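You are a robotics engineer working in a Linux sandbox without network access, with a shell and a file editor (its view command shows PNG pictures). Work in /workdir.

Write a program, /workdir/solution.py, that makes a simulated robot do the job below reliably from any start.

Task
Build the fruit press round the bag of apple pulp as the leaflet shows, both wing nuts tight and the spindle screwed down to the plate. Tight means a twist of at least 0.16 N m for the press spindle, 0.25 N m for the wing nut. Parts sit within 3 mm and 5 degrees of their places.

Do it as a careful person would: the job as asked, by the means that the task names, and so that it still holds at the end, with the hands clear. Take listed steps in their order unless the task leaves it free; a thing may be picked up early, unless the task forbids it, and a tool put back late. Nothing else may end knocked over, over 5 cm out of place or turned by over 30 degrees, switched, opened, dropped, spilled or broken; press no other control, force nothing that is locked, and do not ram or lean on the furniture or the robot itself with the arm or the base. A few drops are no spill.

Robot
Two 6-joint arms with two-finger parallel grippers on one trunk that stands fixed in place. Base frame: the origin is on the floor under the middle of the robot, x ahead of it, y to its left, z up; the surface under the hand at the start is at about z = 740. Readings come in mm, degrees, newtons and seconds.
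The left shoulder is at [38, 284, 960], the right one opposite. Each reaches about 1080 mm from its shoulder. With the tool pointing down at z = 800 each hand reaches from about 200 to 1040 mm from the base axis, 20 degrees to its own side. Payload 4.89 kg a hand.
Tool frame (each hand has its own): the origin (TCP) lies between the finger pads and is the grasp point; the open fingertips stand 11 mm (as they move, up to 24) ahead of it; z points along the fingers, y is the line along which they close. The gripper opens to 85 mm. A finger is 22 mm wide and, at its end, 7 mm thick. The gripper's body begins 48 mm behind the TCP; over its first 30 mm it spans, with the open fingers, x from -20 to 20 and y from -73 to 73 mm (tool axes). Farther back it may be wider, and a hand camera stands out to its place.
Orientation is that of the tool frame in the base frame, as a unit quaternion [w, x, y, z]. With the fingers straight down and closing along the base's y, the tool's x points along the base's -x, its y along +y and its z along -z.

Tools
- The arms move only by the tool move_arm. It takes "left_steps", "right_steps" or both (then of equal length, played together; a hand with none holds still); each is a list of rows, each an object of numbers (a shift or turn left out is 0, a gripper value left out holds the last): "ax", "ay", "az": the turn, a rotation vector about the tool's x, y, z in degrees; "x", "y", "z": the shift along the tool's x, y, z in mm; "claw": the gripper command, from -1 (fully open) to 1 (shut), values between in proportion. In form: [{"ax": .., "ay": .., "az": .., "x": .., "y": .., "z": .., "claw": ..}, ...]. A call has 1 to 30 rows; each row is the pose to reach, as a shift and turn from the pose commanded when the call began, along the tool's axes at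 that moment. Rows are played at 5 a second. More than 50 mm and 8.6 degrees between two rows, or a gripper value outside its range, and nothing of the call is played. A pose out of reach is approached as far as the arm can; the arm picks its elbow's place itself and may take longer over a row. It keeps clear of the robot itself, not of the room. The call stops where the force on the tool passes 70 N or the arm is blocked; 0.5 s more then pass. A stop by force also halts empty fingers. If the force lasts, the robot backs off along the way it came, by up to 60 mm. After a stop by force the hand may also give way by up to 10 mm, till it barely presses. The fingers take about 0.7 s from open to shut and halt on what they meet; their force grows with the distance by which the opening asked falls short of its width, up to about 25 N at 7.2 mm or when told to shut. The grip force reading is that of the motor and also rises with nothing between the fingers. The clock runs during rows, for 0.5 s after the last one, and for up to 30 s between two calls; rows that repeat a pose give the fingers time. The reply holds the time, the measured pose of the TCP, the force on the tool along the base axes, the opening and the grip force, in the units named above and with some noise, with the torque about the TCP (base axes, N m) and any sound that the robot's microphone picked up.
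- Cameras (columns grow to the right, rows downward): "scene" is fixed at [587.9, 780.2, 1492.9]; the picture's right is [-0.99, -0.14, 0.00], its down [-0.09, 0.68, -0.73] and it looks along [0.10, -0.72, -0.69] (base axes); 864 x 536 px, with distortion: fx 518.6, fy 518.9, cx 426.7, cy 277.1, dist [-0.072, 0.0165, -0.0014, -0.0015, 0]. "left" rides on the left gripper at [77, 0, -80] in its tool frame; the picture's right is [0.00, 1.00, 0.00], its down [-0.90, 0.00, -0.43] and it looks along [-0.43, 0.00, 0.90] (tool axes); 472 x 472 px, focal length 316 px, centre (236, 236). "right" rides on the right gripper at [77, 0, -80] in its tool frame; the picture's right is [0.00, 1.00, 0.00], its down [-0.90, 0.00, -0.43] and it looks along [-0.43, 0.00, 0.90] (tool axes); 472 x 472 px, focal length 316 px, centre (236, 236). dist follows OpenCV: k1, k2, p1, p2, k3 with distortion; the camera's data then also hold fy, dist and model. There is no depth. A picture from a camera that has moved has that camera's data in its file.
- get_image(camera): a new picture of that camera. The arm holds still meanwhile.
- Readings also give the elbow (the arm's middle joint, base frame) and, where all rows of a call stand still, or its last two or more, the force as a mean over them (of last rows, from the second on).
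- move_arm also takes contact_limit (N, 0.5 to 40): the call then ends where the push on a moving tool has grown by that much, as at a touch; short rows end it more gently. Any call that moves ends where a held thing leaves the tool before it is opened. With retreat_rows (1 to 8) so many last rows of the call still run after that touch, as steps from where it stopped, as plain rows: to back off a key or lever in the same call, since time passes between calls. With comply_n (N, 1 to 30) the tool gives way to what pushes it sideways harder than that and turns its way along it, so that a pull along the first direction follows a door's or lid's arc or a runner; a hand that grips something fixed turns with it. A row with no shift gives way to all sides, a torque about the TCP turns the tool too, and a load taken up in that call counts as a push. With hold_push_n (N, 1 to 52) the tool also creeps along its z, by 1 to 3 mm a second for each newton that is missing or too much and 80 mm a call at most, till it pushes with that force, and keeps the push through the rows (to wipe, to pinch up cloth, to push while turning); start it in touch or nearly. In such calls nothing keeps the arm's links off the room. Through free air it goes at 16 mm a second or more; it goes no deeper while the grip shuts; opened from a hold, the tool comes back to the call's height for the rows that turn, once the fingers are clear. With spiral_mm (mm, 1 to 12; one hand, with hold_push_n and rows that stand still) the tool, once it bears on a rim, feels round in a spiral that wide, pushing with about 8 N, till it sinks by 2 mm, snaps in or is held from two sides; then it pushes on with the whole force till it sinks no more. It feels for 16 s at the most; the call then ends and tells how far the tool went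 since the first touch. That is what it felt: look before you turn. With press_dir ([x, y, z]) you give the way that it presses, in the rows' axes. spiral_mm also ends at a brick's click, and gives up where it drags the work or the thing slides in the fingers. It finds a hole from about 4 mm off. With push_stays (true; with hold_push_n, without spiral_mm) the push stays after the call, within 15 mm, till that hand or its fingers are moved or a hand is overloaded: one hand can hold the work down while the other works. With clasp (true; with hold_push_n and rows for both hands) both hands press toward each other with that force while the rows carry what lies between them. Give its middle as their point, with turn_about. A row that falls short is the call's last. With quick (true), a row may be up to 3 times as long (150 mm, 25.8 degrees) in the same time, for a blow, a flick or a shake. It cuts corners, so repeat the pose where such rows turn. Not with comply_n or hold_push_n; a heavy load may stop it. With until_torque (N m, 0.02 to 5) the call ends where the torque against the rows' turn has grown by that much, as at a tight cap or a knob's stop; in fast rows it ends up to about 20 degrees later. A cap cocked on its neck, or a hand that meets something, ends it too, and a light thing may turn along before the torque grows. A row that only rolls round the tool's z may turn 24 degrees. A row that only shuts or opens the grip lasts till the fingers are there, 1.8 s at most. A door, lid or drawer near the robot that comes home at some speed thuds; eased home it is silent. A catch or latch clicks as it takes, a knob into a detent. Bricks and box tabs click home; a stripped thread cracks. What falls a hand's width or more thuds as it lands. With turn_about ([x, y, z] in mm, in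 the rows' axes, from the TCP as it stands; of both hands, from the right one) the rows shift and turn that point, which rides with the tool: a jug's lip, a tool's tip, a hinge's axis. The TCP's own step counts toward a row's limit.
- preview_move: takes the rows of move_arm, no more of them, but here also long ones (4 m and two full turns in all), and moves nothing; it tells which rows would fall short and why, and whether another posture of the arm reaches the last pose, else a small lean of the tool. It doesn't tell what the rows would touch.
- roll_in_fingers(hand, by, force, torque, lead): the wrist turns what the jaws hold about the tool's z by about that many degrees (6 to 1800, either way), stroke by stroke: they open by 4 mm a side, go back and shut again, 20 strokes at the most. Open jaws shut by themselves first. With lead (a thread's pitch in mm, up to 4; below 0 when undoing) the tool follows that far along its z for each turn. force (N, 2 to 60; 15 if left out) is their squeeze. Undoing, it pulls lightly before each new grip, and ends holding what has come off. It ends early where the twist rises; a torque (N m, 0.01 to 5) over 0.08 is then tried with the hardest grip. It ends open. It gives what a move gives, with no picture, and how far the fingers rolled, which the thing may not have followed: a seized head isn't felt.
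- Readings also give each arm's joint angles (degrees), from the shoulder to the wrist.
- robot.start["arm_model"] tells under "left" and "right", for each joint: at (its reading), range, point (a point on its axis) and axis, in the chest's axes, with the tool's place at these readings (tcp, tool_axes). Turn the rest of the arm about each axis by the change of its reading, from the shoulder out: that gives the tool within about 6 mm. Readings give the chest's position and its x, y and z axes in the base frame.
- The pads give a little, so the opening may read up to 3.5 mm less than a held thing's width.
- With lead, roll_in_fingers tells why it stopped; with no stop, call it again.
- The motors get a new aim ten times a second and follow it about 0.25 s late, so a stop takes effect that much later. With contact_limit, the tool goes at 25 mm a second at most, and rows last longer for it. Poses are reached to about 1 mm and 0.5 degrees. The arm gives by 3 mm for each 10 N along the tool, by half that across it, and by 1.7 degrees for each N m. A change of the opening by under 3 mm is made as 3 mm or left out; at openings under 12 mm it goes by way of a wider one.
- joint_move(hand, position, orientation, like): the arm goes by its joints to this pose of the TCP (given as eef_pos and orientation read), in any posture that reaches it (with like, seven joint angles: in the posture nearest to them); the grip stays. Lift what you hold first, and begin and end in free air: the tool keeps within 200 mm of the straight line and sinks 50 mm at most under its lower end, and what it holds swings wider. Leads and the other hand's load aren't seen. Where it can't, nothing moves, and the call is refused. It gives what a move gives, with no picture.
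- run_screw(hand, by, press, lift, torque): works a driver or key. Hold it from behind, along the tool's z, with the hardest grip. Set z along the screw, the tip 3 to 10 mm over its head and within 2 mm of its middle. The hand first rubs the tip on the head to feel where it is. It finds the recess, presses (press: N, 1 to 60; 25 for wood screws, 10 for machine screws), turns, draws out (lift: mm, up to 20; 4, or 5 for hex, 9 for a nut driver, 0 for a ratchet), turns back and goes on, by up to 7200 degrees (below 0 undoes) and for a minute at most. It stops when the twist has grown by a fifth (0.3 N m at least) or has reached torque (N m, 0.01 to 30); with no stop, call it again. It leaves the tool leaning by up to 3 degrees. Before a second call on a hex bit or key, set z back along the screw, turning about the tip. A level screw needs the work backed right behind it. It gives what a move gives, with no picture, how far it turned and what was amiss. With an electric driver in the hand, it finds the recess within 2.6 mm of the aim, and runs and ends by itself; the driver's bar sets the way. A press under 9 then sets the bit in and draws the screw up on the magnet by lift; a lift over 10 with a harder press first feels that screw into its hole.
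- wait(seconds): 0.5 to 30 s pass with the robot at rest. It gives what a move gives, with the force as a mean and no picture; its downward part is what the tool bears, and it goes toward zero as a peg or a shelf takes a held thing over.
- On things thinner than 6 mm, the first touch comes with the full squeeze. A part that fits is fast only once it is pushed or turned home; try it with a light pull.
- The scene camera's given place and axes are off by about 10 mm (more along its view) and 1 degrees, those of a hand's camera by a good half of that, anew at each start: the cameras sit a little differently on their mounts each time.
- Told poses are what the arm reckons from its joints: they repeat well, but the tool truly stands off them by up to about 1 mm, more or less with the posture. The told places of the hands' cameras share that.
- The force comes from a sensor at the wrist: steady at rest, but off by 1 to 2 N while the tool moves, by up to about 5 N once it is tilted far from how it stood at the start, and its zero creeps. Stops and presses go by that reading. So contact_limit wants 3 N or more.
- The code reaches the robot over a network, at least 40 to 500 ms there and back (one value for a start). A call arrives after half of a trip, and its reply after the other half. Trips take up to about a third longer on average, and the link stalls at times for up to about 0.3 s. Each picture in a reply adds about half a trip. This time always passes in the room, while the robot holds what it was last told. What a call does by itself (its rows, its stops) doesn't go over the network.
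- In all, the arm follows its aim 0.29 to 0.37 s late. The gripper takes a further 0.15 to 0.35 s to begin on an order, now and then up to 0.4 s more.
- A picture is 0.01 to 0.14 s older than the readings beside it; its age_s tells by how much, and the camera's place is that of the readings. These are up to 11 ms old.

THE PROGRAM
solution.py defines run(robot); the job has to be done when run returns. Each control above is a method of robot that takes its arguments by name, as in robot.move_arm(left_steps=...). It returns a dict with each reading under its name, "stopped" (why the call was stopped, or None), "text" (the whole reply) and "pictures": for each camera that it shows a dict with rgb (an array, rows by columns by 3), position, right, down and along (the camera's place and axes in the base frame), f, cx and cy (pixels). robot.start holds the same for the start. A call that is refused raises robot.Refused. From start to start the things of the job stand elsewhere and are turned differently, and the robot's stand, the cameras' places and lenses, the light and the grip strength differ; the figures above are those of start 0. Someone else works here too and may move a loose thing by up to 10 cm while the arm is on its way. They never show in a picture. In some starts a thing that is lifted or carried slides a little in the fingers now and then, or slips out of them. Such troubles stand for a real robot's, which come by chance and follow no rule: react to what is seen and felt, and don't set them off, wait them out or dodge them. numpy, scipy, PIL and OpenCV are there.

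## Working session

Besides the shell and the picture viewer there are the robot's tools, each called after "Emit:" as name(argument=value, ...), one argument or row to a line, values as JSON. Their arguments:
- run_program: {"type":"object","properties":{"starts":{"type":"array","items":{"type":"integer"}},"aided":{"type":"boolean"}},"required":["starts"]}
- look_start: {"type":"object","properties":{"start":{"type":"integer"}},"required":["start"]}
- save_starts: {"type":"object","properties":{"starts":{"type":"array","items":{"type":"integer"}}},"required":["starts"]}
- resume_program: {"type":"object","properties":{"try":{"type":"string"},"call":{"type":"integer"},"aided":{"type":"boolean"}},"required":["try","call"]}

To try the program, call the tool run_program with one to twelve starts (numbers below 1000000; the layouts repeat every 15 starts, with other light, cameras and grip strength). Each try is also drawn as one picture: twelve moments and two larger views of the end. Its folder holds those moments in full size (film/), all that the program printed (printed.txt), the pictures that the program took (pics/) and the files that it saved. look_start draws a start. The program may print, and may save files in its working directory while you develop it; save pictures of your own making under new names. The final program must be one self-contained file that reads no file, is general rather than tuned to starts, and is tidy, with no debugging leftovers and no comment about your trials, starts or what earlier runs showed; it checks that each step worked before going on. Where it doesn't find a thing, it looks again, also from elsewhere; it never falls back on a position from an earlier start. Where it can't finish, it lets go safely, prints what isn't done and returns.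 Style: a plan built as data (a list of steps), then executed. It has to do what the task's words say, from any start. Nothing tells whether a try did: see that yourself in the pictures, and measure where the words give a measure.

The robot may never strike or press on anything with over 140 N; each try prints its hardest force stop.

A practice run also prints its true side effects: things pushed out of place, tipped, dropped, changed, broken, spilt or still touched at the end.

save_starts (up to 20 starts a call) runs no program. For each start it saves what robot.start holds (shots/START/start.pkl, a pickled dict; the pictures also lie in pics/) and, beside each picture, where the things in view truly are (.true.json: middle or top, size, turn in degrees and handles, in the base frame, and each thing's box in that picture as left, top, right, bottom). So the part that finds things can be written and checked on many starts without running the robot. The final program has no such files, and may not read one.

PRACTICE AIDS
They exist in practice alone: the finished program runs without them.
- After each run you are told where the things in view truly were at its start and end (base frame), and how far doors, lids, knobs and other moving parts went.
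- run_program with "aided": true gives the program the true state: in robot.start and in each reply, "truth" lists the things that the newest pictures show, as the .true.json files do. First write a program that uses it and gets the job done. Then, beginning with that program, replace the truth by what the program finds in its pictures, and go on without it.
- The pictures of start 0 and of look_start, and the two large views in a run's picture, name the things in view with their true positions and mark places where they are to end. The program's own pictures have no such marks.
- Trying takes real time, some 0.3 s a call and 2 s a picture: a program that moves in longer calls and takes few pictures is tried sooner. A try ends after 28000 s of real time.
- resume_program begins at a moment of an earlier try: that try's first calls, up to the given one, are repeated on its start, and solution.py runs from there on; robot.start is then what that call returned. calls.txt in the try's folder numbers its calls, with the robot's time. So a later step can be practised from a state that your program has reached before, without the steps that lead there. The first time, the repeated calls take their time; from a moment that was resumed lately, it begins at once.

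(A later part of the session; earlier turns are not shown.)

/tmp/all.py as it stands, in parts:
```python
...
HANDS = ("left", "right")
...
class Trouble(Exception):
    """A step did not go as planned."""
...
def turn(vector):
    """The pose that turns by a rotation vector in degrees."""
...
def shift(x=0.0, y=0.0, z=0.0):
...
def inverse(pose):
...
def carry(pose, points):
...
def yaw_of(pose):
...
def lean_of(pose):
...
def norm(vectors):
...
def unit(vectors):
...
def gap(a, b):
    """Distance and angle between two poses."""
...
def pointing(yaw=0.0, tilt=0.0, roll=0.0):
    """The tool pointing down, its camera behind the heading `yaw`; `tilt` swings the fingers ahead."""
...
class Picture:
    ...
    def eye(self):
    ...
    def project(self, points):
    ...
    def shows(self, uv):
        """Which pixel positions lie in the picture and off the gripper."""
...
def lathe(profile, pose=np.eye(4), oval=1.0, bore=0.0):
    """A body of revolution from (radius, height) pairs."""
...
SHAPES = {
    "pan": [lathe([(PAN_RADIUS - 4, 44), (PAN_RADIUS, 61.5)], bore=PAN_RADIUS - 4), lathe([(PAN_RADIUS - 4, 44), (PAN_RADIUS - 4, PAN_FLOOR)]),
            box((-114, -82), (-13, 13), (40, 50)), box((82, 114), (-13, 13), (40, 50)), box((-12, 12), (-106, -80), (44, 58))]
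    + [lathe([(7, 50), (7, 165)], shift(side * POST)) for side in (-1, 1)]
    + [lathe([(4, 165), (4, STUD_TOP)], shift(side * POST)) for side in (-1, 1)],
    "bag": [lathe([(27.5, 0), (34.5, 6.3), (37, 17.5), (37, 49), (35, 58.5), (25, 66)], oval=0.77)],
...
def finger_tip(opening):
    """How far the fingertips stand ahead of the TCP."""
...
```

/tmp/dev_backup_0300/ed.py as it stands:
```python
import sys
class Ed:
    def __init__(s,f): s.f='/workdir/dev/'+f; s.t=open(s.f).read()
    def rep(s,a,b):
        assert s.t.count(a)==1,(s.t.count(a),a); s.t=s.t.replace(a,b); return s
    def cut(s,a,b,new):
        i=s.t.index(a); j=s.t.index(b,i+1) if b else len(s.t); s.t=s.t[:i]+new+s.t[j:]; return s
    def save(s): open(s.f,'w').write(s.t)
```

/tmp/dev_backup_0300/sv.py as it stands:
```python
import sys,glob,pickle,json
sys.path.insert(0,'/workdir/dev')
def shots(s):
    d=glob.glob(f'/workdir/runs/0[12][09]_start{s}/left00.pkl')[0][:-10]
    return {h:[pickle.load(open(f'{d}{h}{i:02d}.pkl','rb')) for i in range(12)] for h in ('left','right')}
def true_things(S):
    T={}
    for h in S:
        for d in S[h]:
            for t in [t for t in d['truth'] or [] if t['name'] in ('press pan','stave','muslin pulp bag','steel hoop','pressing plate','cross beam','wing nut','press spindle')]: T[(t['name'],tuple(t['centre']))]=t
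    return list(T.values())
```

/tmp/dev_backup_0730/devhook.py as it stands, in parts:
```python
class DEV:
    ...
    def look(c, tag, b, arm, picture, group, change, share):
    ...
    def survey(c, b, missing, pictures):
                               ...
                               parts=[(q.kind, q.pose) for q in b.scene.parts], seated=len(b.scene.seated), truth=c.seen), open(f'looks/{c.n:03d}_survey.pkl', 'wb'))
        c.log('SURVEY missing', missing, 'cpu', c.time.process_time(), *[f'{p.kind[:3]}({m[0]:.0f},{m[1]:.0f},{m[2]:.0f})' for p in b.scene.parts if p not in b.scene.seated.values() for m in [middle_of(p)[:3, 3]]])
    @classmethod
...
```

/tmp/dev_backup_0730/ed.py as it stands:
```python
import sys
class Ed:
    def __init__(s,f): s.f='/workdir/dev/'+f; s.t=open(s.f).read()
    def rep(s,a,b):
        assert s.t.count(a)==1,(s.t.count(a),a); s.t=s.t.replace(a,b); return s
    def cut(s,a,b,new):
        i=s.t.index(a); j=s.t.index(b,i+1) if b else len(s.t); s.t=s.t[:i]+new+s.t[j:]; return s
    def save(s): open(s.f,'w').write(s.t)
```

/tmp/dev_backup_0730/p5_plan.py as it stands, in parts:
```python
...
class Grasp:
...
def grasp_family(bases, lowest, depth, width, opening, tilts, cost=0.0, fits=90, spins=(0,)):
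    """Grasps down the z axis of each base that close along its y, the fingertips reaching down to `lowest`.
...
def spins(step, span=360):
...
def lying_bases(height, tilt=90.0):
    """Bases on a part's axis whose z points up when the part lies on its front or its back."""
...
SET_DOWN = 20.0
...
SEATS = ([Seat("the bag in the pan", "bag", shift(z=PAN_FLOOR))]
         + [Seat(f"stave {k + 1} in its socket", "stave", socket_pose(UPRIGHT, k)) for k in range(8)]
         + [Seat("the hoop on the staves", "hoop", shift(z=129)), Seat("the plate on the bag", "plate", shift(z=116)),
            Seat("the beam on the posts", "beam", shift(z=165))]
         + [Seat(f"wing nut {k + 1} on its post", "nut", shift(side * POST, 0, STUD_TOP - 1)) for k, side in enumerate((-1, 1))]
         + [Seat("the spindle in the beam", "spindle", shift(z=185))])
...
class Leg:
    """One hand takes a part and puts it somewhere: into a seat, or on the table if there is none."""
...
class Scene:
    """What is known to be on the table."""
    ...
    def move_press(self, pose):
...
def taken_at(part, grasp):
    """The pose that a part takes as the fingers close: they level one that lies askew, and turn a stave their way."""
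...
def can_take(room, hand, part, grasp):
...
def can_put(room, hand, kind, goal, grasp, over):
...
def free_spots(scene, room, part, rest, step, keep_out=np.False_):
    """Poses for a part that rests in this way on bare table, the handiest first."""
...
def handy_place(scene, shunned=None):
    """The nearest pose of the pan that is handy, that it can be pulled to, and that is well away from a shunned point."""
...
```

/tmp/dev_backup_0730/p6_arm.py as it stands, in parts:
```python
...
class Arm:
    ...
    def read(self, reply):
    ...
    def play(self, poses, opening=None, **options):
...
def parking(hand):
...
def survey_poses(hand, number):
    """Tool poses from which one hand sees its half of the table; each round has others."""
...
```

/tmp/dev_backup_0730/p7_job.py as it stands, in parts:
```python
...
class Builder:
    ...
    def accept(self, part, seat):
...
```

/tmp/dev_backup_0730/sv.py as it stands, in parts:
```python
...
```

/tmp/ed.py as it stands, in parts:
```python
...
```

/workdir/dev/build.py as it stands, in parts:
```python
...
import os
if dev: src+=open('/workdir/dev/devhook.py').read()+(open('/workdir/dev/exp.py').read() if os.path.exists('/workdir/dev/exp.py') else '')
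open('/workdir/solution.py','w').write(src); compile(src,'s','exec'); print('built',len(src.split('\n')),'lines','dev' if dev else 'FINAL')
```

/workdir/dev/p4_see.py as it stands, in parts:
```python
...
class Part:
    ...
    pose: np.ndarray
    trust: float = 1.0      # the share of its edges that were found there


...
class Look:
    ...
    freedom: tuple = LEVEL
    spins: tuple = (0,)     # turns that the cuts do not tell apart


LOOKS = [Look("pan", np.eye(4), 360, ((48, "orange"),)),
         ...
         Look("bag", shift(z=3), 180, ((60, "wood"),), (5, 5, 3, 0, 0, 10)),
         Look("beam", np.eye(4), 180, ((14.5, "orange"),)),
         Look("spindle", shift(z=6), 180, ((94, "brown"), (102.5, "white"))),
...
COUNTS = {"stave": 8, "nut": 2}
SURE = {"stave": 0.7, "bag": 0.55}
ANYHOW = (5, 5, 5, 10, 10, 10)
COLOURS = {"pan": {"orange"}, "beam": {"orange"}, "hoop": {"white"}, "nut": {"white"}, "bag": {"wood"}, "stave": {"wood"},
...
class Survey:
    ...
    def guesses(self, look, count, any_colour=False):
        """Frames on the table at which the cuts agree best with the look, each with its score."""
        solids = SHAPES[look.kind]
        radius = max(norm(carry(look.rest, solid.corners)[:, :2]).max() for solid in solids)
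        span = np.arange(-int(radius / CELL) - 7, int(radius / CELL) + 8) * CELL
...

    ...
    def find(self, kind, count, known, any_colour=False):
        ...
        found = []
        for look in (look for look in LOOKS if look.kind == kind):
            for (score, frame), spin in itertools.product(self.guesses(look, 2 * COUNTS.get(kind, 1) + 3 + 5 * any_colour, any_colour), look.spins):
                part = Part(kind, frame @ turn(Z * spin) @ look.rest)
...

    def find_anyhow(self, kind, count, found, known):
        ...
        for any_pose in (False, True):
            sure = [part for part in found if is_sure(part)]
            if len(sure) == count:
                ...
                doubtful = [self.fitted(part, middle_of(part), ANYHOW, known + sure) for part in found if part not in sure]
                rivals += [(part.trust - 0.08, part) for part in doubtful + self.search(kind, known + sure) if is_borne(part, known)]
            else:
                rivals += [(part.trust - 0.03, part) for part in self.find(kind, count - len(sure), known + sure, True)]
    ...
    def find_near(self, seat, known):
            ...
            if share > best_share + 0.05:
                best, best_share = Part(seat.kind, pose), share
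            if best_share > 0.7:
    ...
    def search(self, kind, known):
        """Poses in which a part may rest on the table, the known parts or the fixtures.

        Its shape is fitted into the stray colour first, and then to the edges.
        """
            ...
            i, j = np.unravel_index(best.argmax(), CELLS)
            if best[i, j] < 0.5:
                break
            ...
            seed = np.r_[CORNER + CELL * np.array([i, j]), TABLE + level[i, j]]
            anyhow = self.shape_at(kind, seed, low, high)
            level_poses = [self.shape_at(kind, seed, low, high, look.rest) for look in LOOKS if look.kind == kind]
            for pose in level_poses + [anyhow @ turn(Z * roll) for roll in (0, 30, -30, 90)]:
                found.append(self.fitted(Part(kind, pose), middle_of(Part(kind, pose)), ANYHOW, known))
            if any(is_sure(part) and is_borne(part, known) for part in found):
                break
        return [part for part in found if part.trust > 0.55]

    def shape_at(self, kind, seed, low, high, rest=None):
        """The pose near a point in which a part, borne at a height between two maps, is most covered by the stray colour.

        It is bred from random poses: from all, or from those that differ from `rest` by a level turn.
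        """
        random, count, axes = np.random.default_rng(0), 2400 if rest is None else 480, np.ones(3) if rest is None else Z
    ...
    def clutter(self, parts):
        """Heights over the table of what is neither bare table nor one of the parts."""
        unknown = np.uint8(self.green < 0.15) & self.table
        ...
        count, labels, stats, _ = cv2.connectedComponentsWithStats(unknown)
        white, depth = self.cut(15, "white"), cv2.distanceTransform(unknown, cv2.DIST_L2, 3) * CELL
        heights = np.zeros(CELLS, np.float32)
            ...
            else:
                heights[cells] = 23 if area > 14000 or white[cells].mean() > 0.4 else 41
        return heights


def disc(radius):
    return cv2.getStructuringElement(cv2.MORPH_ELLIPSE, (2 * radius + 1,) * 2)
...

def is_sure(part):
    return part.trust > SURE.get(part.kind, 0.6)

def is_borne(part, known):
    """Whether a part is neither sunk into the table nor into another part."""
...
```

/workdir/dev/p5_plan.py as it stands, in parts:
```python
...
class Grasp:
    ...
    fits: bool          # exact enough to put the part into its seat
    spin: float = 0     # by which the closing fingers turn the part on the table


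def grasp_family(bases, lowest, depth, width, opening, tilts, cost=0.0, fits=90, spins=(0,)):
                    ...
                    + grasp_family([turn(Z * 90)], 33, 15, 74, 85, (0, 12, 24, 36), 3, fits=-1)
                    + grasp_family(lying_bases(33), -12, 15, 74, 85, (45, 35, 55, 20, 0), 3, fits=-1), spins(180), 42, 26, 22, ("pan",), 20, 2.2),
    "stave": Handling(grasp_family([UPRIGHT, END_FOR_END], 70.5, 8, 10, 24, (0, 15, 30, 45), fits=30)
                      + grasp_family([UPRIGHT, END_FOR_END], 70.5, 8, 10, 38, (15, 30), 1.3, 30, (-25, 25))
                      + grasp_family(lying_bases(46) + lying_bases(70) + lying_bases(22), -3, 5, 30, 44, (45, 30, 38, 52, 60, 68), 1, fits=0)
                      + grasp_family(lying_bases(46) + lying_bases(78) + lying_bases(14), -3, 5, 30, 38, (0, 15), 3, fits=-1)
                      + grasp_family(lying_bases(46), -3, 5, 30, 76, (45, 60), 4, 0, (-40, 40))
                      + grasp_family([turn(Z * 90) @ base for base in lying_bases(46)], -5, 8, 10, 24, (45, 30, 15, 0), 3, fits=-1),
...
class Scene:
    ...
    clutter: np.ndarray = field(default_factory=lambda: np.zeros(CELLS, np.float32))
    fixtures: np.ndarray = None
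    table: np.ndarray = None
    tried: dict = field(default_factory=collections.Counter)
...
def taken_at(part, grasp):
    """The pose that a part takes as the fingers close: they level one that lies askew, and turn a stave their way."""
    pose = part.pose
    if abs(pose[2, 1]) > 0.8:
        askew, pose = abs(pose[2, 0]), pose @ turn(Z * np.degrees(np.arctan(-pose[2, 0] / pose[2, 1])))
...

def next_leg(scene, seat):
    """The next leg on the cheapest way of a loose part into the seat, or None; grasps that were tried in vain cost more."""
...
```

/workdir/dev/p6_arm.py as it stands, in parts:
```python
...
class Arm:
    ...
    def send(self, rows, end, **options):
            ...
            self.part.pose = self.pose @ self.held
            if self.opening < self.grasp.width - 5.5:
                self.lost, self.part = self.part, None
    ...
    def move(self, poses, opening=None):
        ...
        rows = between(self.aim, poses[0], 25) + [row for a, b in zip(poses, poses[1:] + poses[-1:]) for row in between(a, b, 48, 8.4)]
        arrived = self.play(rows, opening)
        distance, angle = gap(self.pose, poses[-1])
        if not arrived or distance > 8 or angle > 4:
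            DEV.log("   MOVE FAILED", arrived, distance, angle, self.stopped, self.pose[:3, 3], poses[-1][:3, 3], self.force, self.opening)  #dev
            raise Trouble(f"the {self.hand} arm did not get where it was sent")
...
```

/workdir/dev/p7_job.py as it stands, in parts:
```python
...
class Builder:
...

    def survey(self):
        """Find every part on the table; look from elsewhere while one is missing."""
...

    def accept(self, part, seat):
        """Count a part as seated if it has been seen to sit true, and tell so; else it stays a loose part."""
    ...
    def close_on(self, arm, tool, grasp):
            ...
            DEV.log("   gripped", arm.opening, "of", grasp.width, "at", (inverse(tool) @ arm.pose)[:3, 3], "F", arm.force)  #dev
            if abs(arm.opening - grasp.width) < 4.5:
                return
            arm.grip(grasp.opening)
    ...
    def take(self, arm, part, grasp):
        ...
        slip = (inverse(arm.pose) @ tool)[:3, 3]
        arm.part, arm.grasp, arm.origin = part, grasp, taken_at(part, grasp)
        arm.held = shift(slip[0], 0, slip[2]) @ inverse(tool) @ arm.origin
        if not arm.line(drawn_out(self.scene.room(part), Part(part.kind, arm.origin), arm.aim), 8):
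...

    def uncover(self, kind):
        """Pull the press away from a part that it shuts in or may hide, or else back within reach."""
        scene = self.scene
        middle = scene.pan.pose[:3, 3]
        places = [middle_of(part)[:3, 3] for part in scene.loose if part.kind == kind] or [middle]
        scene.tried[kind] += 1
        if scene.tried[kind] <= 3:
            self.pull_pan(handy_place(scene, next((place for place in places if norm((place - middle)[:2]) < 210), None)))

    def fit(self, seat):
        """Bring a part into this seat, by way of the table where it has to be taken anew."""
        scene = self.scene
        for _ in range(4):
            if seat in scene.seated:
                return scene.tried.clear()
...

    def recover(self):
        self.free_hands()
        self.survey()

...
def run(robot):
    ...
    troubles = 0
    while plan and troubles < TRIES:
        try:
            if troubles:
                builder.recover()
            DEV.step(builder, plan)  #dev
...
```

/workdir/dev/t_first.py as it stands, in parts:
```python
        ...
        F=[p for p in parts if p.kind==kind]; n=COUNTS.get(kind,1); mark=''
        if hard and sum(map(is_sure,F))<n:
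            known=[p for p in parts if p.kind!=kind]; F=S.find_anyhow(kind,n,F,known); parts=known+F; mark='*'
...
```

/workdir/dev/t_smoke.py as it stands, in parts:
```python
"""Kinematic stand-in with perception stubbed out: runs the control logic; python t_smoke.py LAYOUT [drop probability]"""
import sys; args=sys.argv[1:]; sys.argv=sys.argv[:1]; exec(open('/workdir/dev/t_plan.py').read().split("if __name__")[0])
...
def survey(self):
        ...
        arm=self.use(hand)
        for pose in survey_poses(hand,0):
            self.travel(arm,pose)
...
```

```bash
cd /workdir/dev; pkill -f t_first.py; python - <<'E'
from ed import Ed
e=Ed('p4_see.py')
e.rep('''SURE = {"stave": 0.7, "bag": 0.55}
ANYHOW''','''SURE = 0.75
ANYHOW''')
e.cut('def is_sure(part):','def is_borne','')
e.rep('sure = [part for part in found if is_sure(part)]','sure = [part for part in found if part.trust > SURE]')
e.rep('if any(is_sure(part) and is_borne','if any(part.trust > SURE and is_borne')
e.rep('''    trust: float = 1.0      # the share of its edges that were found there''','''    trust: float = 1.0      # the share of its edges that were found there, or 1 if it is known to be there''')
e.save()

e=Ed('p5_plan.py')
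e.rep('''    spin: float = 0     # by which the closing fingers turn the part on the table
''','''    spin: float = 0     # by which the closing fingers turn the part on the table
    rough: bool = False  # takes the part as it lies, and may turn it anyhow
''')
e.rep('''(45, 35, 55, 20, 0), 3, fits=-1), spins(180), 42, 26, 22''','''(45, 35, 55, 20, 0), 3, fits=-1)
                    + grasp_family([spin @ lying_bases(33)[0] @ turn(Z * 90) for spin in spins(20)], -6, 15, 66, 85, (0, 20), 5, fits=-1),
                    spins(180), 42, 26, 22''')
e.rep('''                      + grasp_family(lying_bases(46), -3, 5, 30, 76''','''                      + grasp_family(lying_bases(46) + lying_bases(70) + lying_bases(22), 0, 4, 30, 42, (45, 30, 60), 3.5, fits=-1)
                      + grasp_family(lying_bases(46), -3, 5, 30, 76''')
e.rep('''they level one that lies askew, and turn a stave their way."""
    pose = part.pose
    if abs(pose[2, 1]) > 0.8:''','''they level a flat one that lies askew, and turn a stave their way."""
    pose = part.pose
    if abs(pose[2, 1]) > 0.8 and part.kind != "bag" and not grasp.rough:''')
e.rep('''def next_leg(scene, seat):''','''def pinches(part):
    """Rough grasps all over a part as it lies; those that are deep, central, upright and square to its sides cost least."""
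    points, middle = carry(part.pose, skin_of(part.kind, 2)), middle_of(part)
    for yaw, tilt in itertools.product(range(0, 360, 15), (0, 20, 40, 55)):
        frame = middle @ pointing(yaw, tilt)
        local = carry(inverse(frame), points)
        for along, depth in itertools.product(np.linspace(local[:, 0].min(), local[:, 0].max(), 7)[1:-1], (6, 9, 13, 20, 30)):
            slab = local[abs(local[:, 0] - along) < 9]
            tips = slab[:, 2].min() + depth
            held, above = slab[slab[:, 2] < tips], slab[slab[:, 2] < tips - 3]
            width = np.ptp(held[:, 1])
            sides = held[held[:, 1] < held[:, 1].min() + 1], held[held[:, 1] > held[:, 1].max() - 1]
            if 3 < width < 72 and width - np.ptp(above[:, 1]) < 2.5:
                askew = max(0, max(side[:, 0].min() for side in sides) - min(side[:, 0].max() for side in sides))
                pose = inverse(part.pose) @ frame @ shift(along, held[:, 1].min() + width / 2, tips - finger_tip(width))
                yield Grasp(pose, width, width + 12, 12 / depth + abs(along) / 20 + tilt / 40 + askew / 4, False, rough=True)


def way_to_shift(scene, part):
    """A leg that pinches a part wherever the fingers get at it and lays it on bare table, or None."""
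    room = scene.room(part)
    takes = ((hand, grasp) for grasp in sorted(pinches(part), key=lambda grasp: grasp.cost) for hand in HANDS if can_take(room, hand, part, grasp))
    rest = inverse(middle_of(part)) @ part.pose
    rest = shift(z=-carry(rest, skin_of(part.kind, 2))[:, 2].min()) @ rest
    takes, spots = list(itertools.islice(takes, 8)), itertools.islice(free_spots(scene, room, part, rest, 30.0), 240)
    ways = ((hand, grasp, spot) for spot in spots for hand, grasp in takes if can_put(room, hand, part.kind, spot, grasp, SET_DOWN))
    return next((Leg(part, *way) for way in ways), None)


def next_leg(scene, seat):''')
e.rep('''    fixtures: np.ndarray = None
''','''    fixtures: np.ndarray = field(default_factory=lambda: np.zeros(CELLS, np.float32))
''')
e.save()

e=Ed('p7_job.py')
e.cut('''    def survey(self):''','''    def accept(self''','''    def survey(self, first=0):
        """Find every part on the table; look from elsewhere while one is missing."""
        scene, pictures, before = self.scene, [], self.scene.loose
        for number in range(first, first + 3):
            for hand in sorted(HANDS, key=lambda hand: -gap(self.arms[hand].pose, parking(hand))[0]):
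                pictures += self.pictures_from_above(hand, number % 3)
            survey = Survey(pictures, scene.fixtures)
            if scene.seated:
                scene.move_press(survey.find_press(scene.press))
            else:
                scene.pan = next(iter(survey.find("pan", 1, []) or survey.find("pan", 1, [], True)), None)
            if scene.pan:
                self.find_loose(survey, before)
                scene.table, scene.clutter = survey.table, survey.clutter(scene.parts)
                DEV.survey(self, len(SEATS) + 1 - len(scene.parts), pictures)  #dev
                if len(scene.parts) > len(SEATS):
                    break
        if scene.pan is None:
            raise Trouble("the pan is not to be seen")
        if not scene.fixtures.any():
            scene.fixtures = scene.clutter
        self.just_looked = True

    def find_loose(self, survey, before):
        """Find the parts that are not seated: as they usually lie, at the seat that is next, and else in any way."""
        scene = self.scene
        seats = [seat for seat in SEATS if seat not in scene.seated]
        wanted, scene.loose = collections.Counter(seat.kind for seat in seats), []
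        for kind in sorted(wanted, key=KINDS.index):
            scene.loose += survey.find(kind, wanted[kind], scene.parts)
        for part in scene.loose:
            same = [old.trust for old in before if old.kind == part.kind and gap(middle_of(old), middle_of(part))[0] < 5]
            part.trust = max([part.trust] + same) if before else 1.0
        for kind, count in wanted.items():
            found = sorted((part for part in scene.loose if part.kind == kind), key=lambda part: -part.trust)
            scene.loose = [part for part in scene.loose if part.kind != kind]
            weakest = found[-1].trust if len(found) == count else 0
            if weakest <= SURE and kind == seats[0].kind and self.find_at_seat(survey, seats[0], weakest):
                count -= 1
            scene.loose += survey.find_anyhow(kind, count, found[:count], scene.parts)

    def find_at_seat(self, survey, seat, least):
        """Whether a part shows, by more than this share of its edges, in the seat or near it."""
        scene = self.scene
        part = survey.find_near(Part(seat.kind, scene.pan.pose @ seat.pose), scene.parts)
        if part is None or part.trust <= least:
            return False
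        scene.loose.append(part)
        self.accept(part, seat)
        return True

''')
e.rep('''            if abs(arm.opening - grasp.width) < 4.5:
                return''','''            if abs(arm.opening - grasp.width) < 4.5 or grasp.rough and arm.opening > 2.5:
                return''')
e.rep('''        arm.part, arm.grasp, arm.origin = part, grasp, taken_at(part, grasp)
''','''        arm.part, arm.grasp, arm.origin, part.trust = part, grasp, taken_at(part, grasp), 1.0
''')
e.cut('''    def uncover(self, kind):''','''    def fit(self''','''    def uncover(self, kind):
        """Shift a part that no grasp fits; or pull the press away from a part that it shuts in or may hide, or back within reach."""
        scene = self.scene
        scene.tried[kind] += 1
        parts, middle = [part for part in scene.loose if part.kind == kind], scene.pan.pose[:3, 3]
        leg = next(filter(None, (way_to_shift(scene, part) for part in parts)), None) if scene.tried[kind] != 3 else None
        if leg:
            self.carry_out(leg)
            scene.loose.remove(leg.part)
        elif scene.tried[kind] <= 4:
            places = [middle_of(part)[:3, 3] for part in parts] or [middle]
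            self.pull_pan(handy_place(scene, next((place for place in places if norm((place - middle)[:2]) < 210), None)))

''')
e.rep('''    def recover(self):
        self.free_hands()
        self.survey()''','''    def recover(self, attempt):
        self.free_hands()
        self.survey(attempt - 1)''')
e.rep('builder.recover()','builder.recover(troubles)')
e.rep('''    while plan and troubles < TRIES:
''','''    while plan and troubles < TRIES:
        if DEV.t > 3600: break  #dev
''')
e.save()
Ed('p4_see.py').rep('best, best_share = Part(seat.kind, pose), share','best, best_share = Part(seat.kind, pose, share), share').save()
e=Ed('p6_arm.py')
e.rep('if self.opening < self.grasp.width - 5.5:','if self.opening < (2 if self.grasp.rough else self.grasp.width - 5.5):')
e.rep('''        arrived = self.play(rows, opening)
        distance''','''        arrived = self.play(rows, opening)
        if arrived and gap(self.pose, poses[-1])[0] > 8:
            self.rest()
        distance''')
e.save()
s=open('devhook.py').read().replace("""{m[2]:.0f})' for p in""","""{m[2]:.0f}'+(f',t{p.trust:.2f},l{lean_of(p.pose):.0f})' if p.trust<1 and p.kind!='pan' else ')') for p in""")
open('devhook.py','w').write(s)
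s=open('t_smoke.py').read().replace('def survey(self):','def survey(self,first=0):').replace('survey_poses(hand,0)','survey_poses(hand,first%3)')
open('t_smoke.py','w').write(s)
E
cat > t_again.py <<'E'
"""recovery surveys anew: python t_again.py RUN:K ...   (before = loose parts of the last saved state before that survey)"""
import sys; sys.path.insert(0,'/workdir/dev'); args=sys.argv[1:]
from lib import *
import lib
class DEV: log=staticmethod(lambda *a:None)
lib.DEV=DEV; ims=[]
for a in args:
    run,k=a.split(':'); f=survey_file(run,int(k)); P,parts,T,ns=load_survey(f); t0=time.time()
    b=Builder.__new__(Builder); sc=b.scene=Scene(); sc.pan=parts[0]; sc.seated=dict(zip(SEATS,parts[1:ns+1])); sc.fixtures=fixtures_of(run)
    first,_=scene_of(sorted(glob.glob(f'/workdir/runs/{run}/state/*'))[1])
    S=Survey(P,sc.fixtures); b.find_loose(S,first.loose); sc.table,sc.clutter=S.table,S.clutter(sc.parts)
    new=[p for p in sc.loose if p.trust<1]; row=f'{a} seated {ns}->{len(sc.seated)} missing {len(SEATS)+1-len(sc.parts)} {time.time()-t0:.0f}s'
    for p in new:
        t,e=truth_of(dict(truth=T),p.kind,p.pose); row+=f' | {p.kind} {middle_of(p)[:3,3].round()} up{p.pose[2,:3]} t{p.trust:.2f}'+(f' ERR{e.round()} tilt{t["tilt"]}' if t else '')
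        ims+=(show(P,p,sc.parts,2,200)+[np.zeros((9,9,3),np.uint8)]*2)[:2]
    print(row,flush=True); pickle.dump(sc,open(f'/tmp/again_{run}_{k}.pkl','wb'))
if ims: sheet(ims,6,f'/tmp/again_{os.getpid()%2 if 0 else args[0].split(":")[0]}.png')
E
sed -i 's/is_sure,F))<n/lambda p:1,F))<n/' t_first.py
export OMP_NUM_THREADS=1; (python t_again.py 028_start40:0 028_start51:0 028_start47:0 028_start47:2  > /tmp/o0 2>&1) & (python t_again.py 027_start38:0 027_start38:3 028_start42:1 028_start46:0 >/tmp/o1 2>&1); wait; cat /tmp/o0 /tmp/o1
```

```text
028_start40:0 seated 5->5 missing 0 65s | stave [796. 465. 766.] up[-0.03  1.   -0.  ] t0.95
028_start51:0 seated 12->12 missing 0 58s | nut [846. -28. 747.] up[-0.04  0.97 -0.25] t0.66
028_start47:0 seated 0->0 missing 0 110s | bag [ 820. -116.  779.] up[-0.54  0.82  0.21] t0.68
028_start47:2 seated 0->0 missing 0 99s | bag [ 812. -120.  779.] up[ 0.57 -0.79  0.22] t0.65
027_start38:0 seated 0->0 missing 0 128s | bag [ 773. -164.  770.] up[-0.02  1.    0.02] t0.75 ERR[-1. -1.  1.] tilt90 | stave [ 720. -215.  787.] up[0. 0. 1.] t0.85 ERR[1. 0. 0.] tilt0 | stave [ 889. -187.  745.] up[0.02 1.   0.01] t0.85 ERR[-0. -0.  1.] tilt90 | stave [884. -96. 787.] up[0. 0. 1.] t0.76 ERR[-0. -1.  0.] tilt0
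027_start38:3 seated 7->7 missing 0 76s | stave [881.  98. 745.] up[-0.03  1.   -0.  ] t0.77 ERR[-0.  0. -0.] tilt90 | stave [ 889. -187.  746.] up[0.02 1.   0.  ] t0.85 ERR[-0. -0.  1.] tilt90
028_start42:1 seated 14->14 missing 0 11s
028_start46:0 seated 8->8 missing 0 38s | stave [857. 213. 744.] up[-0.01  1.    0.  ] t0.85
```

```bash
cd /workdir/dev; grep "SURVEY\|INJ" ../runs/027_start38/log.txt | cut -c1-110 | sed -n '5,14p'; export OMP_NUM_THREADS=1; (python t_again.py 027_start38:7 > /tmp/o0 2>&1;  python t_first.py 1.25 hard 48 >> /tmp/o0) & (python t_first.py 1 hard 43 >/tmp/o1 2>&1; python t_first.py 1.15 hard 43 >> /tmp/o1;  python t_first.py 1.3 hard 42 >> /tmp/o1); wait; cat /tmp/o0 /tmp/o1
```

```text
   640 SURVEY missing [] cpu 148.96 pan(718,20,801) hoo(941,294,747) pla(942,-226,752) bag(856,450,769) bea(66
   791 INJECTED stave row 15 of 36 [783.1, 95.2, 914.7] from pan 101.33
   877 SURVEY missing [] cpu 172.65 pan(718,20,801) hoo(941,294,747) pla(942,-226,752) bea(660,-379,748) spi(9
  1119 INJECTED stave row 11 of 11 [916.2, 112.8, 786.0] from pan 222.49
  1209 SURVEY missing [] cpu 201.2 pan(718,20,801) hoo(941,294,747) pla(942,-226,752) bea(660,-379,748) spi(91
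  1503 INJECTED nut row 15 of 28 [778.8, -249.7, 809.0] from pan 276.67
  1591 SURVEY missing ['nut'] cpu 219.91 pan(719,20,801) spi(912,-427,817) nut(1042,-425,749)
  1684 SURVEY missing ['nut'] cpu 233.21 pan(719,20,801) spi(912,-427,817) nut(1042,-425,749)
  1781 SURVEY missing ['nut'] cpu 272.0 pan(719,20,801) spi(912,-427,817) nut(1043,-425,749)
  2203 SURVEY missing ['nut'] cpu 284.78 pan(719,20,801) spi(912,-427,817)
027_start38:7 seated 13->13 missing 0 65s | nut [ 785. -298.  754.] up[-0.15  0.    0.99] t0.68 ERR[-0.  1. -0.] tilt0
48 pan76 hoo79 pla78 bag*MISS bea*78 spi81 sta54!454 nut83 113s
43 pan65 hoo89 pla76 bag62 bea*85 spi69 sta69 nut64 74s
43 pan64 hoo88 pla76 bag*MISS bea*82 spi69 sta71 nut63 118s
42 pan70 hoo70 pla78 bag65 bea*67 spi77 sta80 nut72 92s
```

```bash
cd /workdir/dev; python - <<'E'
from ed import Ed
e=Ed('p4_see.py')
e.rep('''    spins: tuple = (0,)     # turns that the cuts do not tell apart
''','''    spins: tuple = (0,)     # turns that the cuts do not tell apart
    stand: list = None      # the shape of what it stands on, if the cuts go through that
''')
e.rep('''         Look("beam", np.eye(4), 180''','''         Look("bag", shift(z=3), 0, ((17, "not green"),), (5, 5, 3, 0, 0, 20), range(0, 180, 30), [lathe([(61, 0), (61, 18)])]),
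         Look("beam", np.eye(4), 180''')
e.rep('''        solids = SHAPES[look.kind]
        radius''','''        solids = look.stand or SHAPES[look.kind]
        radius''')
e.rep('''for look in (look for look in LOOKS if look.kind == kind):
            for (score''','''for look in (look for look in LOOKS if look.kind == kind and (any_colour or not look.stand)):
            for (score''')
e.rep('''for look in LOOKS if look.kind == kind]
            for pose''','''for look in LOOKS if look.kind == kind and not look.stand]
            for pose''')
e.save()
Ed('p7_job.py').rep('''            part.trust = max([part.trust] + same) if before else 1.0
''','''            untouched = not scene.fixtures.any() and part.trust > 0.56
            part.trust = max(part.trust, untouched, *same)
''').save()
E
export OMP_NUM_THREADS=1; (python t_first.py 1.25 hard 48 > /tmp/o0;  python t_first.py 1.15 hard 43 >> /tmp/o0) &
cat > /tmp/c6.py <<'E'
import sys; args=sys.argv[1:]; sys.argv=sys.argv[:1]; exec(open('/workdir/dev/t_plan.py').read().split("if __name__")[0])
import lib
def desc(leg): return leg and f'{leg.hand[0]} tilt{180-lean_of(taken_at(leg.part,leg.grasp)@leg.grasp.pose):.0f} w{leg.grasp.width:.0f} c{leg.grasp.cost:.1f} -> {leg.seat.name if leg.seat else leg.goal[:3,3].round()} lean{lean_of(leg.goal):.0f}'
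for f in sorted(glob.glob('/tmp/again_*.pkl'))+sorted(glob.glob('/tmp/stuck_*.pkl')):
    sc=pickle.load(open(f,'rb')) if 'again' in f else lib.scene_of(f)[0]
    if 'again' in f:
        sc.seated={SEATS[k]:p for k,p in enumerate(sc.seated.values())}; odd=[p for p in sc.loose if p.trust<1][:1]
    else: odd=[p for p in sc.loose if p.kind==f.split('_')[-1][:-4]][:1]
    for p in odd:
        seat=next(s for s in SEATS if s not in sc.seated and s.kind==p.kind); keep=sc.loose; sc.loose=[q for q in keep if q.kind!=p.kind or q is p]
        t=time.time(); leg=next_leg(sc,seat); t1=time.time(); sh=way_to_shift(sc,p); print(f[5:-4],p.kind,'LEG',desc(leg),f'{t1-t:.0f}s','| SHIFT',desc(sh),f'{time.time()-t1:.0f}s',flush=True)
E
python /tmp/c6.py; wait; cat /tmp/o0
```

```text
again_027_start38_0 bag LEG l tilt19 w74 c4.0 -> [855. 478. 768.] lean90 10s | SHIFT r tilt0 w68 c0.4 -> [ 810. -129.  768.] lean89 1s
again_027_start38_3 stave LEG l tilt45 w30 c4.0 -> [855. 115. 740.] lean0 1s | SHIFT l tilt0 w31 c2.0 -> [869.  65. 746.] lean90 4s
again_027_start38_7 nut LEG None 0s | SHIFT None 4s
again_028_start40_0 stave LEG l tilt45 w30 c4.0 -> [915. 340. 740.] lean0 0s | SHIFT l tilt0 w32 c2.0 -> [946. 345. 746.] lean90 1s
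again_028_start46_0 stave LEG l tilt45 w30 c4.0 -> [870. 190. 740.] lean0 0s | SHIFT l tilt0 w31 c2.0 -> [865. 160. 745.] lean90 1s
again_028_start47_0 bag LEG l tilt18 w66 c5.0 -> [ 720. -197.  768.] lean90 1s | SHIFT r tilt20 w70 c0.9 -> [848.  62. 767.] lean78 1s
again_028_start47_2 bag LEG l tilt20 w66 c5.0 -> [ 720. -197.  768.] lean90 1s | SHIFT r tilt20 w66 c0.9 -> [900.  49. 767.] lean77 1s
again_028_start51_0 nut LEG None 0s | SHIFT r tilt20 w15 c1.4 -> [909. -22. 750.] lean104 1s
stuck_0_spindle spindle LEG None 0s | SHIFT None 1s
stuck_11_nut nut LEG None 0s | SHIFT l tilt0 w38 c1.2 -> [690. -20. 740.] lean0 1s
stuck_2_spindle spindle LEG None 0s | SHIFT l tilt40 w15 c3.1 -> [928. 269. 746.] lean87 1s
stuck_4_nut nut LEG None 0s | SHIFT l tilt0 w34 c1.1 -> [699. -84. 749.] lean98 1s
stuck_4_stave stave LEG None 0s | SHIFT l tilt0 w12 c1.4 -> [946. 275. 755.] lean90 1s
stuck_5_nut nut LEG None 0s | SHIFT l tilt0 w14 c0.9 -> [ 691. -101.  749.] lean98 0s
48 pan76 hoo79 pla78 bag*62 bea*78 spi81 sta54!454 nut83 139s
43 pan64 hoo88 pla76 bag*63 bea*82 spi69 sta71 nut63 118s
```

```bash
cd /workdir/dev; cat > /tmp/c7.py <<'E'
import sys; sys.path.insert(0,'/workdir/dev')
from lib import *
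P,parts,T,ns=load_survey(survey_file('027_start38',7))
for t in T:
    if t['name'] in ('saucer',) or t['name']=='wing nut': print(t)
c=np.array([t['centre'] for t in T if t['name']=='saucer'][0] if any(t['name']=='saucer' for t in T) else (785,-280,751),float)
V=sorted([p for p in P if p.shows(p.project(c))],key=lambda p:unit(p.eye-c)[2]); V=V[:2]+V[-2:]; ims=[]
for p in V:
    im=overlay(p,c+62*np.array([[1,1,0],[-1,-1,0],[1,-1,0],[-1,1,0]]),pad=0,dots=False,size=400); g=im.astype(np.float32); lo=np.percentile(g,45); ims.append(np.uint8(np.clip((g-lo+25)*3,0,255)))
sheet(ims,4)
E
OMP_NUM_THREADS=1 python /tmp/c7.py
```

```text
{'name': 'wing nut', 'centre': [785.0, -299.0, 755.0], 'size': [39.0, 18.0, 20.0], 'yaw': -92.0, 'tilt': 0, 'foot_top_z': [745.0, 765.0]}
{'name': 'wing nut', 'centre': [720.0, -80.0, 931.0], 'size': [39.0, 18.0, 20.0], 'yaw': -65.0, 'tilt': 0, 'foot_top_z': [921.0, 941.0]}
```

View /tmp/a.png

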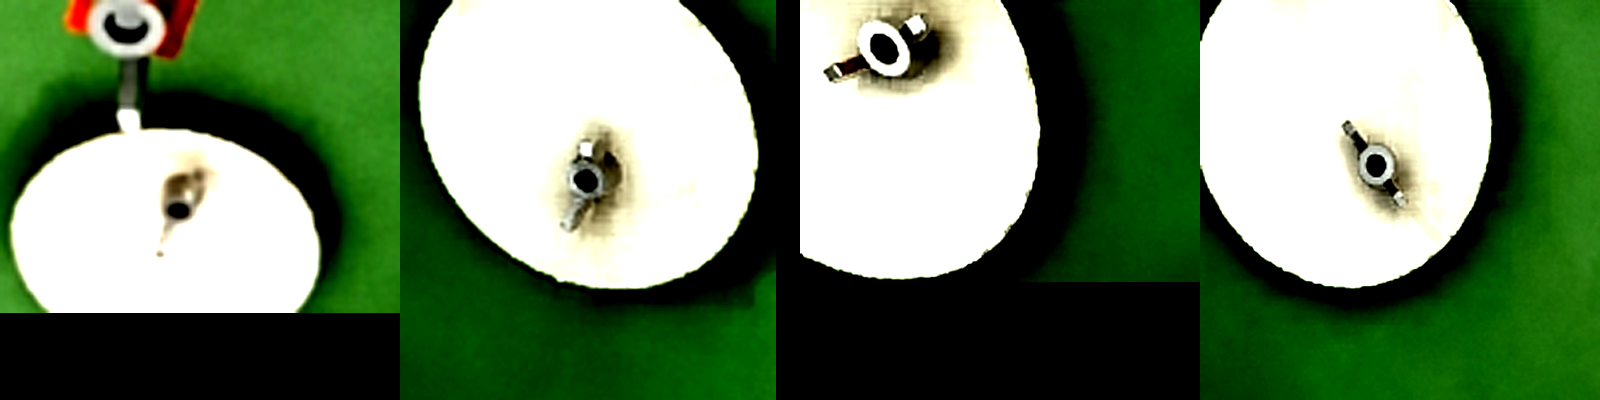

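```bash
cd /workdir/dev; python - <<'E'
from ed import Ed
e=Ed('p4_see.py')
e.rep('''            else:
                heights[cells] = 23 if area > 14000 or white[cells].mean() > 0.4 else 41
''','''            elif area > 14000:
                heights[cells] = 23
            else:
                heights[cells] = np.interp(depth[cells], (5, 24), (23, 5)) if white[cells].mean() > 0.4 else 41
''')
e.rep('''                rivals += [(part.trust - 0.08, part) for part in doubtful + self.search(kind, known + sure) if is_borne(part, known)]
''','''                rivals += [(part.trust - 0.08, part) for part in doubtful if is_borne(part, known)] + self.search(kind, known + sure)
''')
e.rep('''"""Poses in which a part may rest on the table, the known parts or the fixtures.

        Its shape is fitted into the stray colour first, and then to the edges.''','''"""Scored poses in which a part may rest on the table, the known parts or the fixtures.

        Its shape is fitted into the stray colour first, and then to the edges; poses that are not level score less.''')
e.cut('''            anyhow = self.shape_at(kind, seed, low, high)''','''    def shape_at''','''            anyhow = self.shape_at(kind, seed, low, high)
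            level_poses = [self.shape_at(kind, seed, low, high, look.rest) for look in LOOKS if look.kind == kind and not look.stand]
            trials = [(pose, (5, 5, 5, 0, 0, 10), 0.03) for pose in level_poses]
            trials += [(pose, ANYHOW, 0.1) for pose in level_poses + [anyhow @ turn(Z * roll) for roll in (0, 30, -30, 90)]]
            for pose, freedom, doubt in trials:
                part = self.fitted(Part(kind, pose), middle_of(Part(kind, pose)), freedom, known)
                if part.trust > 0.55 and is_borne(part, known):
                    found.append((part.trust - doubt, part))
            if any(part.trust > SURE for _, part in found):
                break
        return found

''')
e.save()
E
export OMP_NUM_THREADS=1; rm /tmp/again_027_start38_[03].pkl /tmp/stuck_*;  (python t_again.py 027_start38:7 027_start38:12 028_start51:3 > /tmp/o0 2>&1) & python t_again.py 028_start40:0 028_start47:1 028_start44:0 028_start41:0 >/tmp/o1 2>&1; wait; cat /tmp/o0 /tmp/o1; python /tmp/c6.py
```

```text
027_start38:7 seated 13->13 missing 0 71s | nut [ 785. -298.  754.] up[0. 0. 1.] t0.67 ERR[-0.  1. -0.] tilt0
027_start38:12 seated 13->13 missing 0 61s | nut [ 788. -297.  748.] up[ 0.16  0.98 -0.11] t0.44 ERR[ 4.  2. -7.] tilt0
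028_start51:3 seated 13->13 missing 0 64s | nut [847. -28. 747.] up[-0.05  0.99 -0.14] t0.70
028_start40:0 seated 5->5 missing 0 77s | stave [796. 465. 766.] up[-0.  1. -0.] t0.95
028_start47:1 seated 0->0 missing 0 120s | bag [ 816. -118.  779.] up[-0.54  0.82  0.21] t0.64
028_start44:0 seated 9->9 missing 0 59s | hoop [955. 362. 747.] up[0. 0. 1.] t0.66
028_start41:0 seated 13->13 missing 0 70s | nut [1022. -369.  749.] up[0. 0. 1.] t0.70
again_027_start38_12 nut LEG None 3s | SHIFT r tilt0 w13 c2.7 -> [681. -49. 749.] lean96 5s
again_027_start38_7 nut LEG None 0s | SHIFT None 2s
again_028_start40_0 stave LEG l tilt45 w30 c4.0 -> [915. 340. 740.] lean0 0s | SHIFT l tilt0 w31 c2.0 -> [946. 345. 745.] lean90 4s
again_028_start41_0 nut LEG r tilt12 w39 c1.0 -> [690. -20. 740.] lean0 0s | SHIFT r tilt20 w38 c1.5 -> [900. -20. 740.] lean0 0s
again_028_start44_0 hoop LEG l tilt0 w20 c0.0 -> the hoop on the staves lean0 1s | SHIFT None 1s
again_028_start46_0 stave LEG l tilt45 w30 c4.0 -> [870. 190. 740.] lean0 0s | SHIFT l tilt0 w31 c2.0 -> [865. 160. 745.] lean90 1s
again_028_start47_0 bag LEG l tilt18 w66 c5.0 -> [ 720. -197.  768.] lean90 1s | SHIFT r tilt20 w70 c0.9 -> [848.  62. 767.] lean78 1s
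again_028_start47_1 bag LEG r tilt18 w66 c5.8 -> [736.  24. 768.] lean90 3s | SHIFT r tilt20 w70 c0.9 -> [848.  62. 767.] lean78 1s
again_028_start47_2 bag LEG l tilt20 w66 c5.0 -> [ 720. -197.  768.] lean90 1s | SHIFT r tilt20 w66 c0.9 -> [900.  49. 767.] lean77 1s
again_028_start51_0 nut LEG None 0s | SHIFT r tilt20 w15 c1.4 -> [909. -22. 750.] lean104 1s
again_028_start51_3 nut LEG l tilt0 w39 c4.8 -> [855.  75. 749.] lean98 1s | SHIFT r tilt0 w16 c1.4 -> [897. -41. 749.] lean98 1s
```

```bash
cd /workdir/dev; cat > /tmp/c8.py <<'E'
import sys; sys.path.insert(0,'/workdir/dev')
from lib import *
sc=pickle.load(open('/tmp/again_027_start38_7.pkl','rb')); p=[p for p in sc.loose if p.kind=='nut'][0]; i,j=cells_of(p.pose[:3,3]); print(p.pose[:3,3],yaw_of(p.pose))
print(sc.clutter[i-30:i+50:4,j-30:j+56:4].astype(int))
P,parts,T,ns=load_survey(survey_file('027_start38',12)); S=Survey(P,fixtures_of('027_start38')); known=[q for q in sc.parts if q is not p]; known=parts
q=S.fitted(p,middle_of(p),(5,5,5,0,0,10),known); print(len(P),q.trust,q.pose[:3,3]); sheet(show(P,q,known,6,200),6)
print([(round(s,2),middle_of(q)[:3,3].round()) for s,q in S.search('nut',known)])
E
OMP_NUM_THREADS=1 python /tmp/c8.py
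```

```text
[ 784.68 -298.23  744.79] 88.05984458830498
[[ 0 23 21 18 16 17 19 22 23  0  0  0  0  0  0  0  0  0  0  0  0  0]
 [23 22 18 13 11 12 14 18 21 23  0  0  0  0  0  0  0  0  0  0  0  0]
 [22 18 14 10  6  6 10 14 18 21 23  0  0  0  0  0  0  0  0  0  0  0]
 [18 14 10  6  6  8 10 12 14 16 20 23  0  0  0  0  0  0  0  0  0  0]
 [16 10  7 10 12 14 16 18 19 17 19 23  0  0  0  0  0  0  0  0  0  0]
 [12  8 12 15 17 19 21 23 23 23 20 21 23  0  0  0  0  0  0  0  0  0]
 [ 8  9 14 19 23 23 23  0  0  0 23 23 23  0  0  0  0  0  0  0  0  0]
 [ 7 11 17 22  0  0  0  0  0  0  0  0  0  0  0  0  0  0  0  0  0  0]
 [ 7 12 18 23  0  0  0  0  0  0  0  0  0  0  0  0  0  0  0  0  0  0]
 [ 7 10 15 20 23 23  0  0  0  0  0 23 23  0  0  0  0  0  0  0  0  0]
 [ 8  8 12 16 19 20 23 23  0 23 23 21 22  0  0  0  0  0  0  0  0  0]
 [ 9  5  8 11 13 16 19 21 22 20 18 18 23  0  0  0  0  0  0  0  0  0]
 [12  6  5  5  8 11 13 16 16 15 15 20 23  0  0  0  0  0  0  0  0  0]
 [14 10  5  5  5  6  8 10 11 14 18 23  0  0  0  0  0  0  0  0  0  0]
 [18 13  8  5  5  5  6  8 12 16 21 23  0  0  0  0  0  0  0  0  0  0]
 [21 16 13 10  8  8 10 14 16 20 23  0  0  0  0  0  0  0  0  0  0  0]
 [23 21 18 14 14 14 15 18 21 23  0  0  0  0  0  0  0  0  0  0  0  0]
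 [ 0 23 21 19 19 19 21 23 23  0  0  0  0  0  0  0  0  0  0  0  0  0]
 [ 0  0 23 23 23 23 23  0  0  0  0  0  0  0  0  0  0  0  0  0  0  0]
 [ 0  0  0  0  0  0  0  0  0  0  0  0  0  0  0  0  0  0  0  0  0  0]]
24 0.7898423817863398 [ 784.55 -298.69  745.82]
[]
```

View /tmp/a.png

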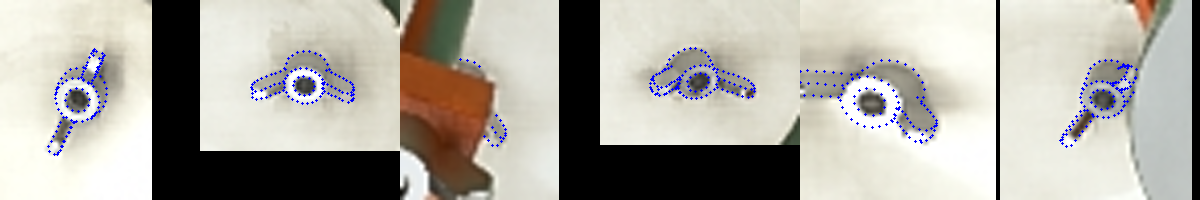

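```bash
cd /workdir/dev; python - <<'E'
from ed import Ed
e=Ed('p4_see.py')
e.cut('''        white, depth = self.cut(15, "white")''','''def disc(radius)''','''        white, heights = self.cut(15, "white"), np.zeros(CELLS, np.float32)
        for label in range(1, count):
            cells, area = np.uint8(labels == label), stats[label, 4] * CELL ** 2
            if area > 30000 or stats[label, 1] + stats[label, 3] > CELLS[0] - 10:
                profile = (0, 180), (25, 300)
            elif area < 14000 and white[cells > 0].mean() > 0.4:
                profile = (5, 24), (23, 5)
                cv2.fillConvexPoly(cells, cv2.convexHull(cv2.findNonZero(cells)), 1)
            else:
                profile = (0,), (23 if area > 14000 else 41,)
            heights[cells > 0] = np.interp(cv2.distanceTransform(cells, cv2.DIST_L2, 3)[cells > 0] * CELL, *profile)
        return heights


''')
e.rep('''        """Heights over the table of what is neither bare table nor one of the parts."""''','''        """Heights over the table of what is neither bare table nor one of the parts: large things rise inward, a white one is a dish."""''')
e.rep('if best[i, j] < 0.5:','if best[i, j] < 0.3:')
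e.save()
E
export OMP_NUM_THREADS=1; rm /tmp/again_*.pkl;  (python t_again.py 027_start38:7 027_start38:12 027_start38:15 > /tmp/o0 2>&1) & python t_again.py 027_start38:4 027_start38:9 027_start38:17 >/tmp/o1 2>&1; wait; cat /tmp/o0 /tmp/o1; python /tmp/c6.py
```

```text
027_start38:7 seated 13->13 missing 0 67s | nut [ 785. -298.  754.] up[0. 0. 1.] t0.67 ERR[-0.  1. -0.] tilt0
027_start38:12 seated 13->13 missing 0 68s | nut [ 788. -297.  748.] up[ 0.16  0.98 -0.11] t0.44 ERR[ 4.  2. -7.] tilt0
027_start38:15 seated 13->13 missing 0 71s | nut [607. 606. 748.] up[ 0.03  0.99 -0.14] t0.54 ERR[-243.  867. -183.] tilt0
027_start38:4 seated 12->12 missing 0 63s | nut [ 784. -299.  755.] up[0. 0. 1.] t0.79 ERR[-0.  0.  1.] tilt0
027_start38:9 seated 13->13 missing 0 67s | nut [ 786. -296.  747.] up[ 0.26  0.96 -0.09] t0.41 ERR[ 2.  3. -8.] tilt0
027_start38:17 seated 13->13 missing 0 68s | nut [1057.   35.  770.] up[0.08 0.05 1.  ] t0.56 ERR[ 208.  296. -161.] tilt0
again_027_start38_12 nut LEG None 3s | SHIFT r tilt0 w13 c2.7 -> [681. -49. 749.] lean96 5s
again_027_start38_15 nut LEG l tilt50 w39 c3.2 -> [690. -50. 740.] lean0 1s | SHIFT l tilt0 w13 c0.9 -> [699. -50. 749.] lean98 1s
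again_027_start38_17 nut LEG None 0s | SHIFT None 1s
again_027_start38_4 nut LEG r tilt36 w16 c2.0 -> [ 825. -110.  740.] lean0 0s | SHIFT r tilt0 w16 c1.2 -> [ 810. -140.  740.] lean0 0s
again_027_start38_7 nut LEG r tilt36 w16 c3.9 -> [ 825. -110.  740.] lean0 0s | SHIFT r tilt0 w16 c1.2 -> [ 810. -140.  740.] lean0 0s
again_027_start38_9 nut LEG None 0s | SHIFT r tilt0 w12 c1.9 -> [ 831. -169.  749.] lean95 1s
```

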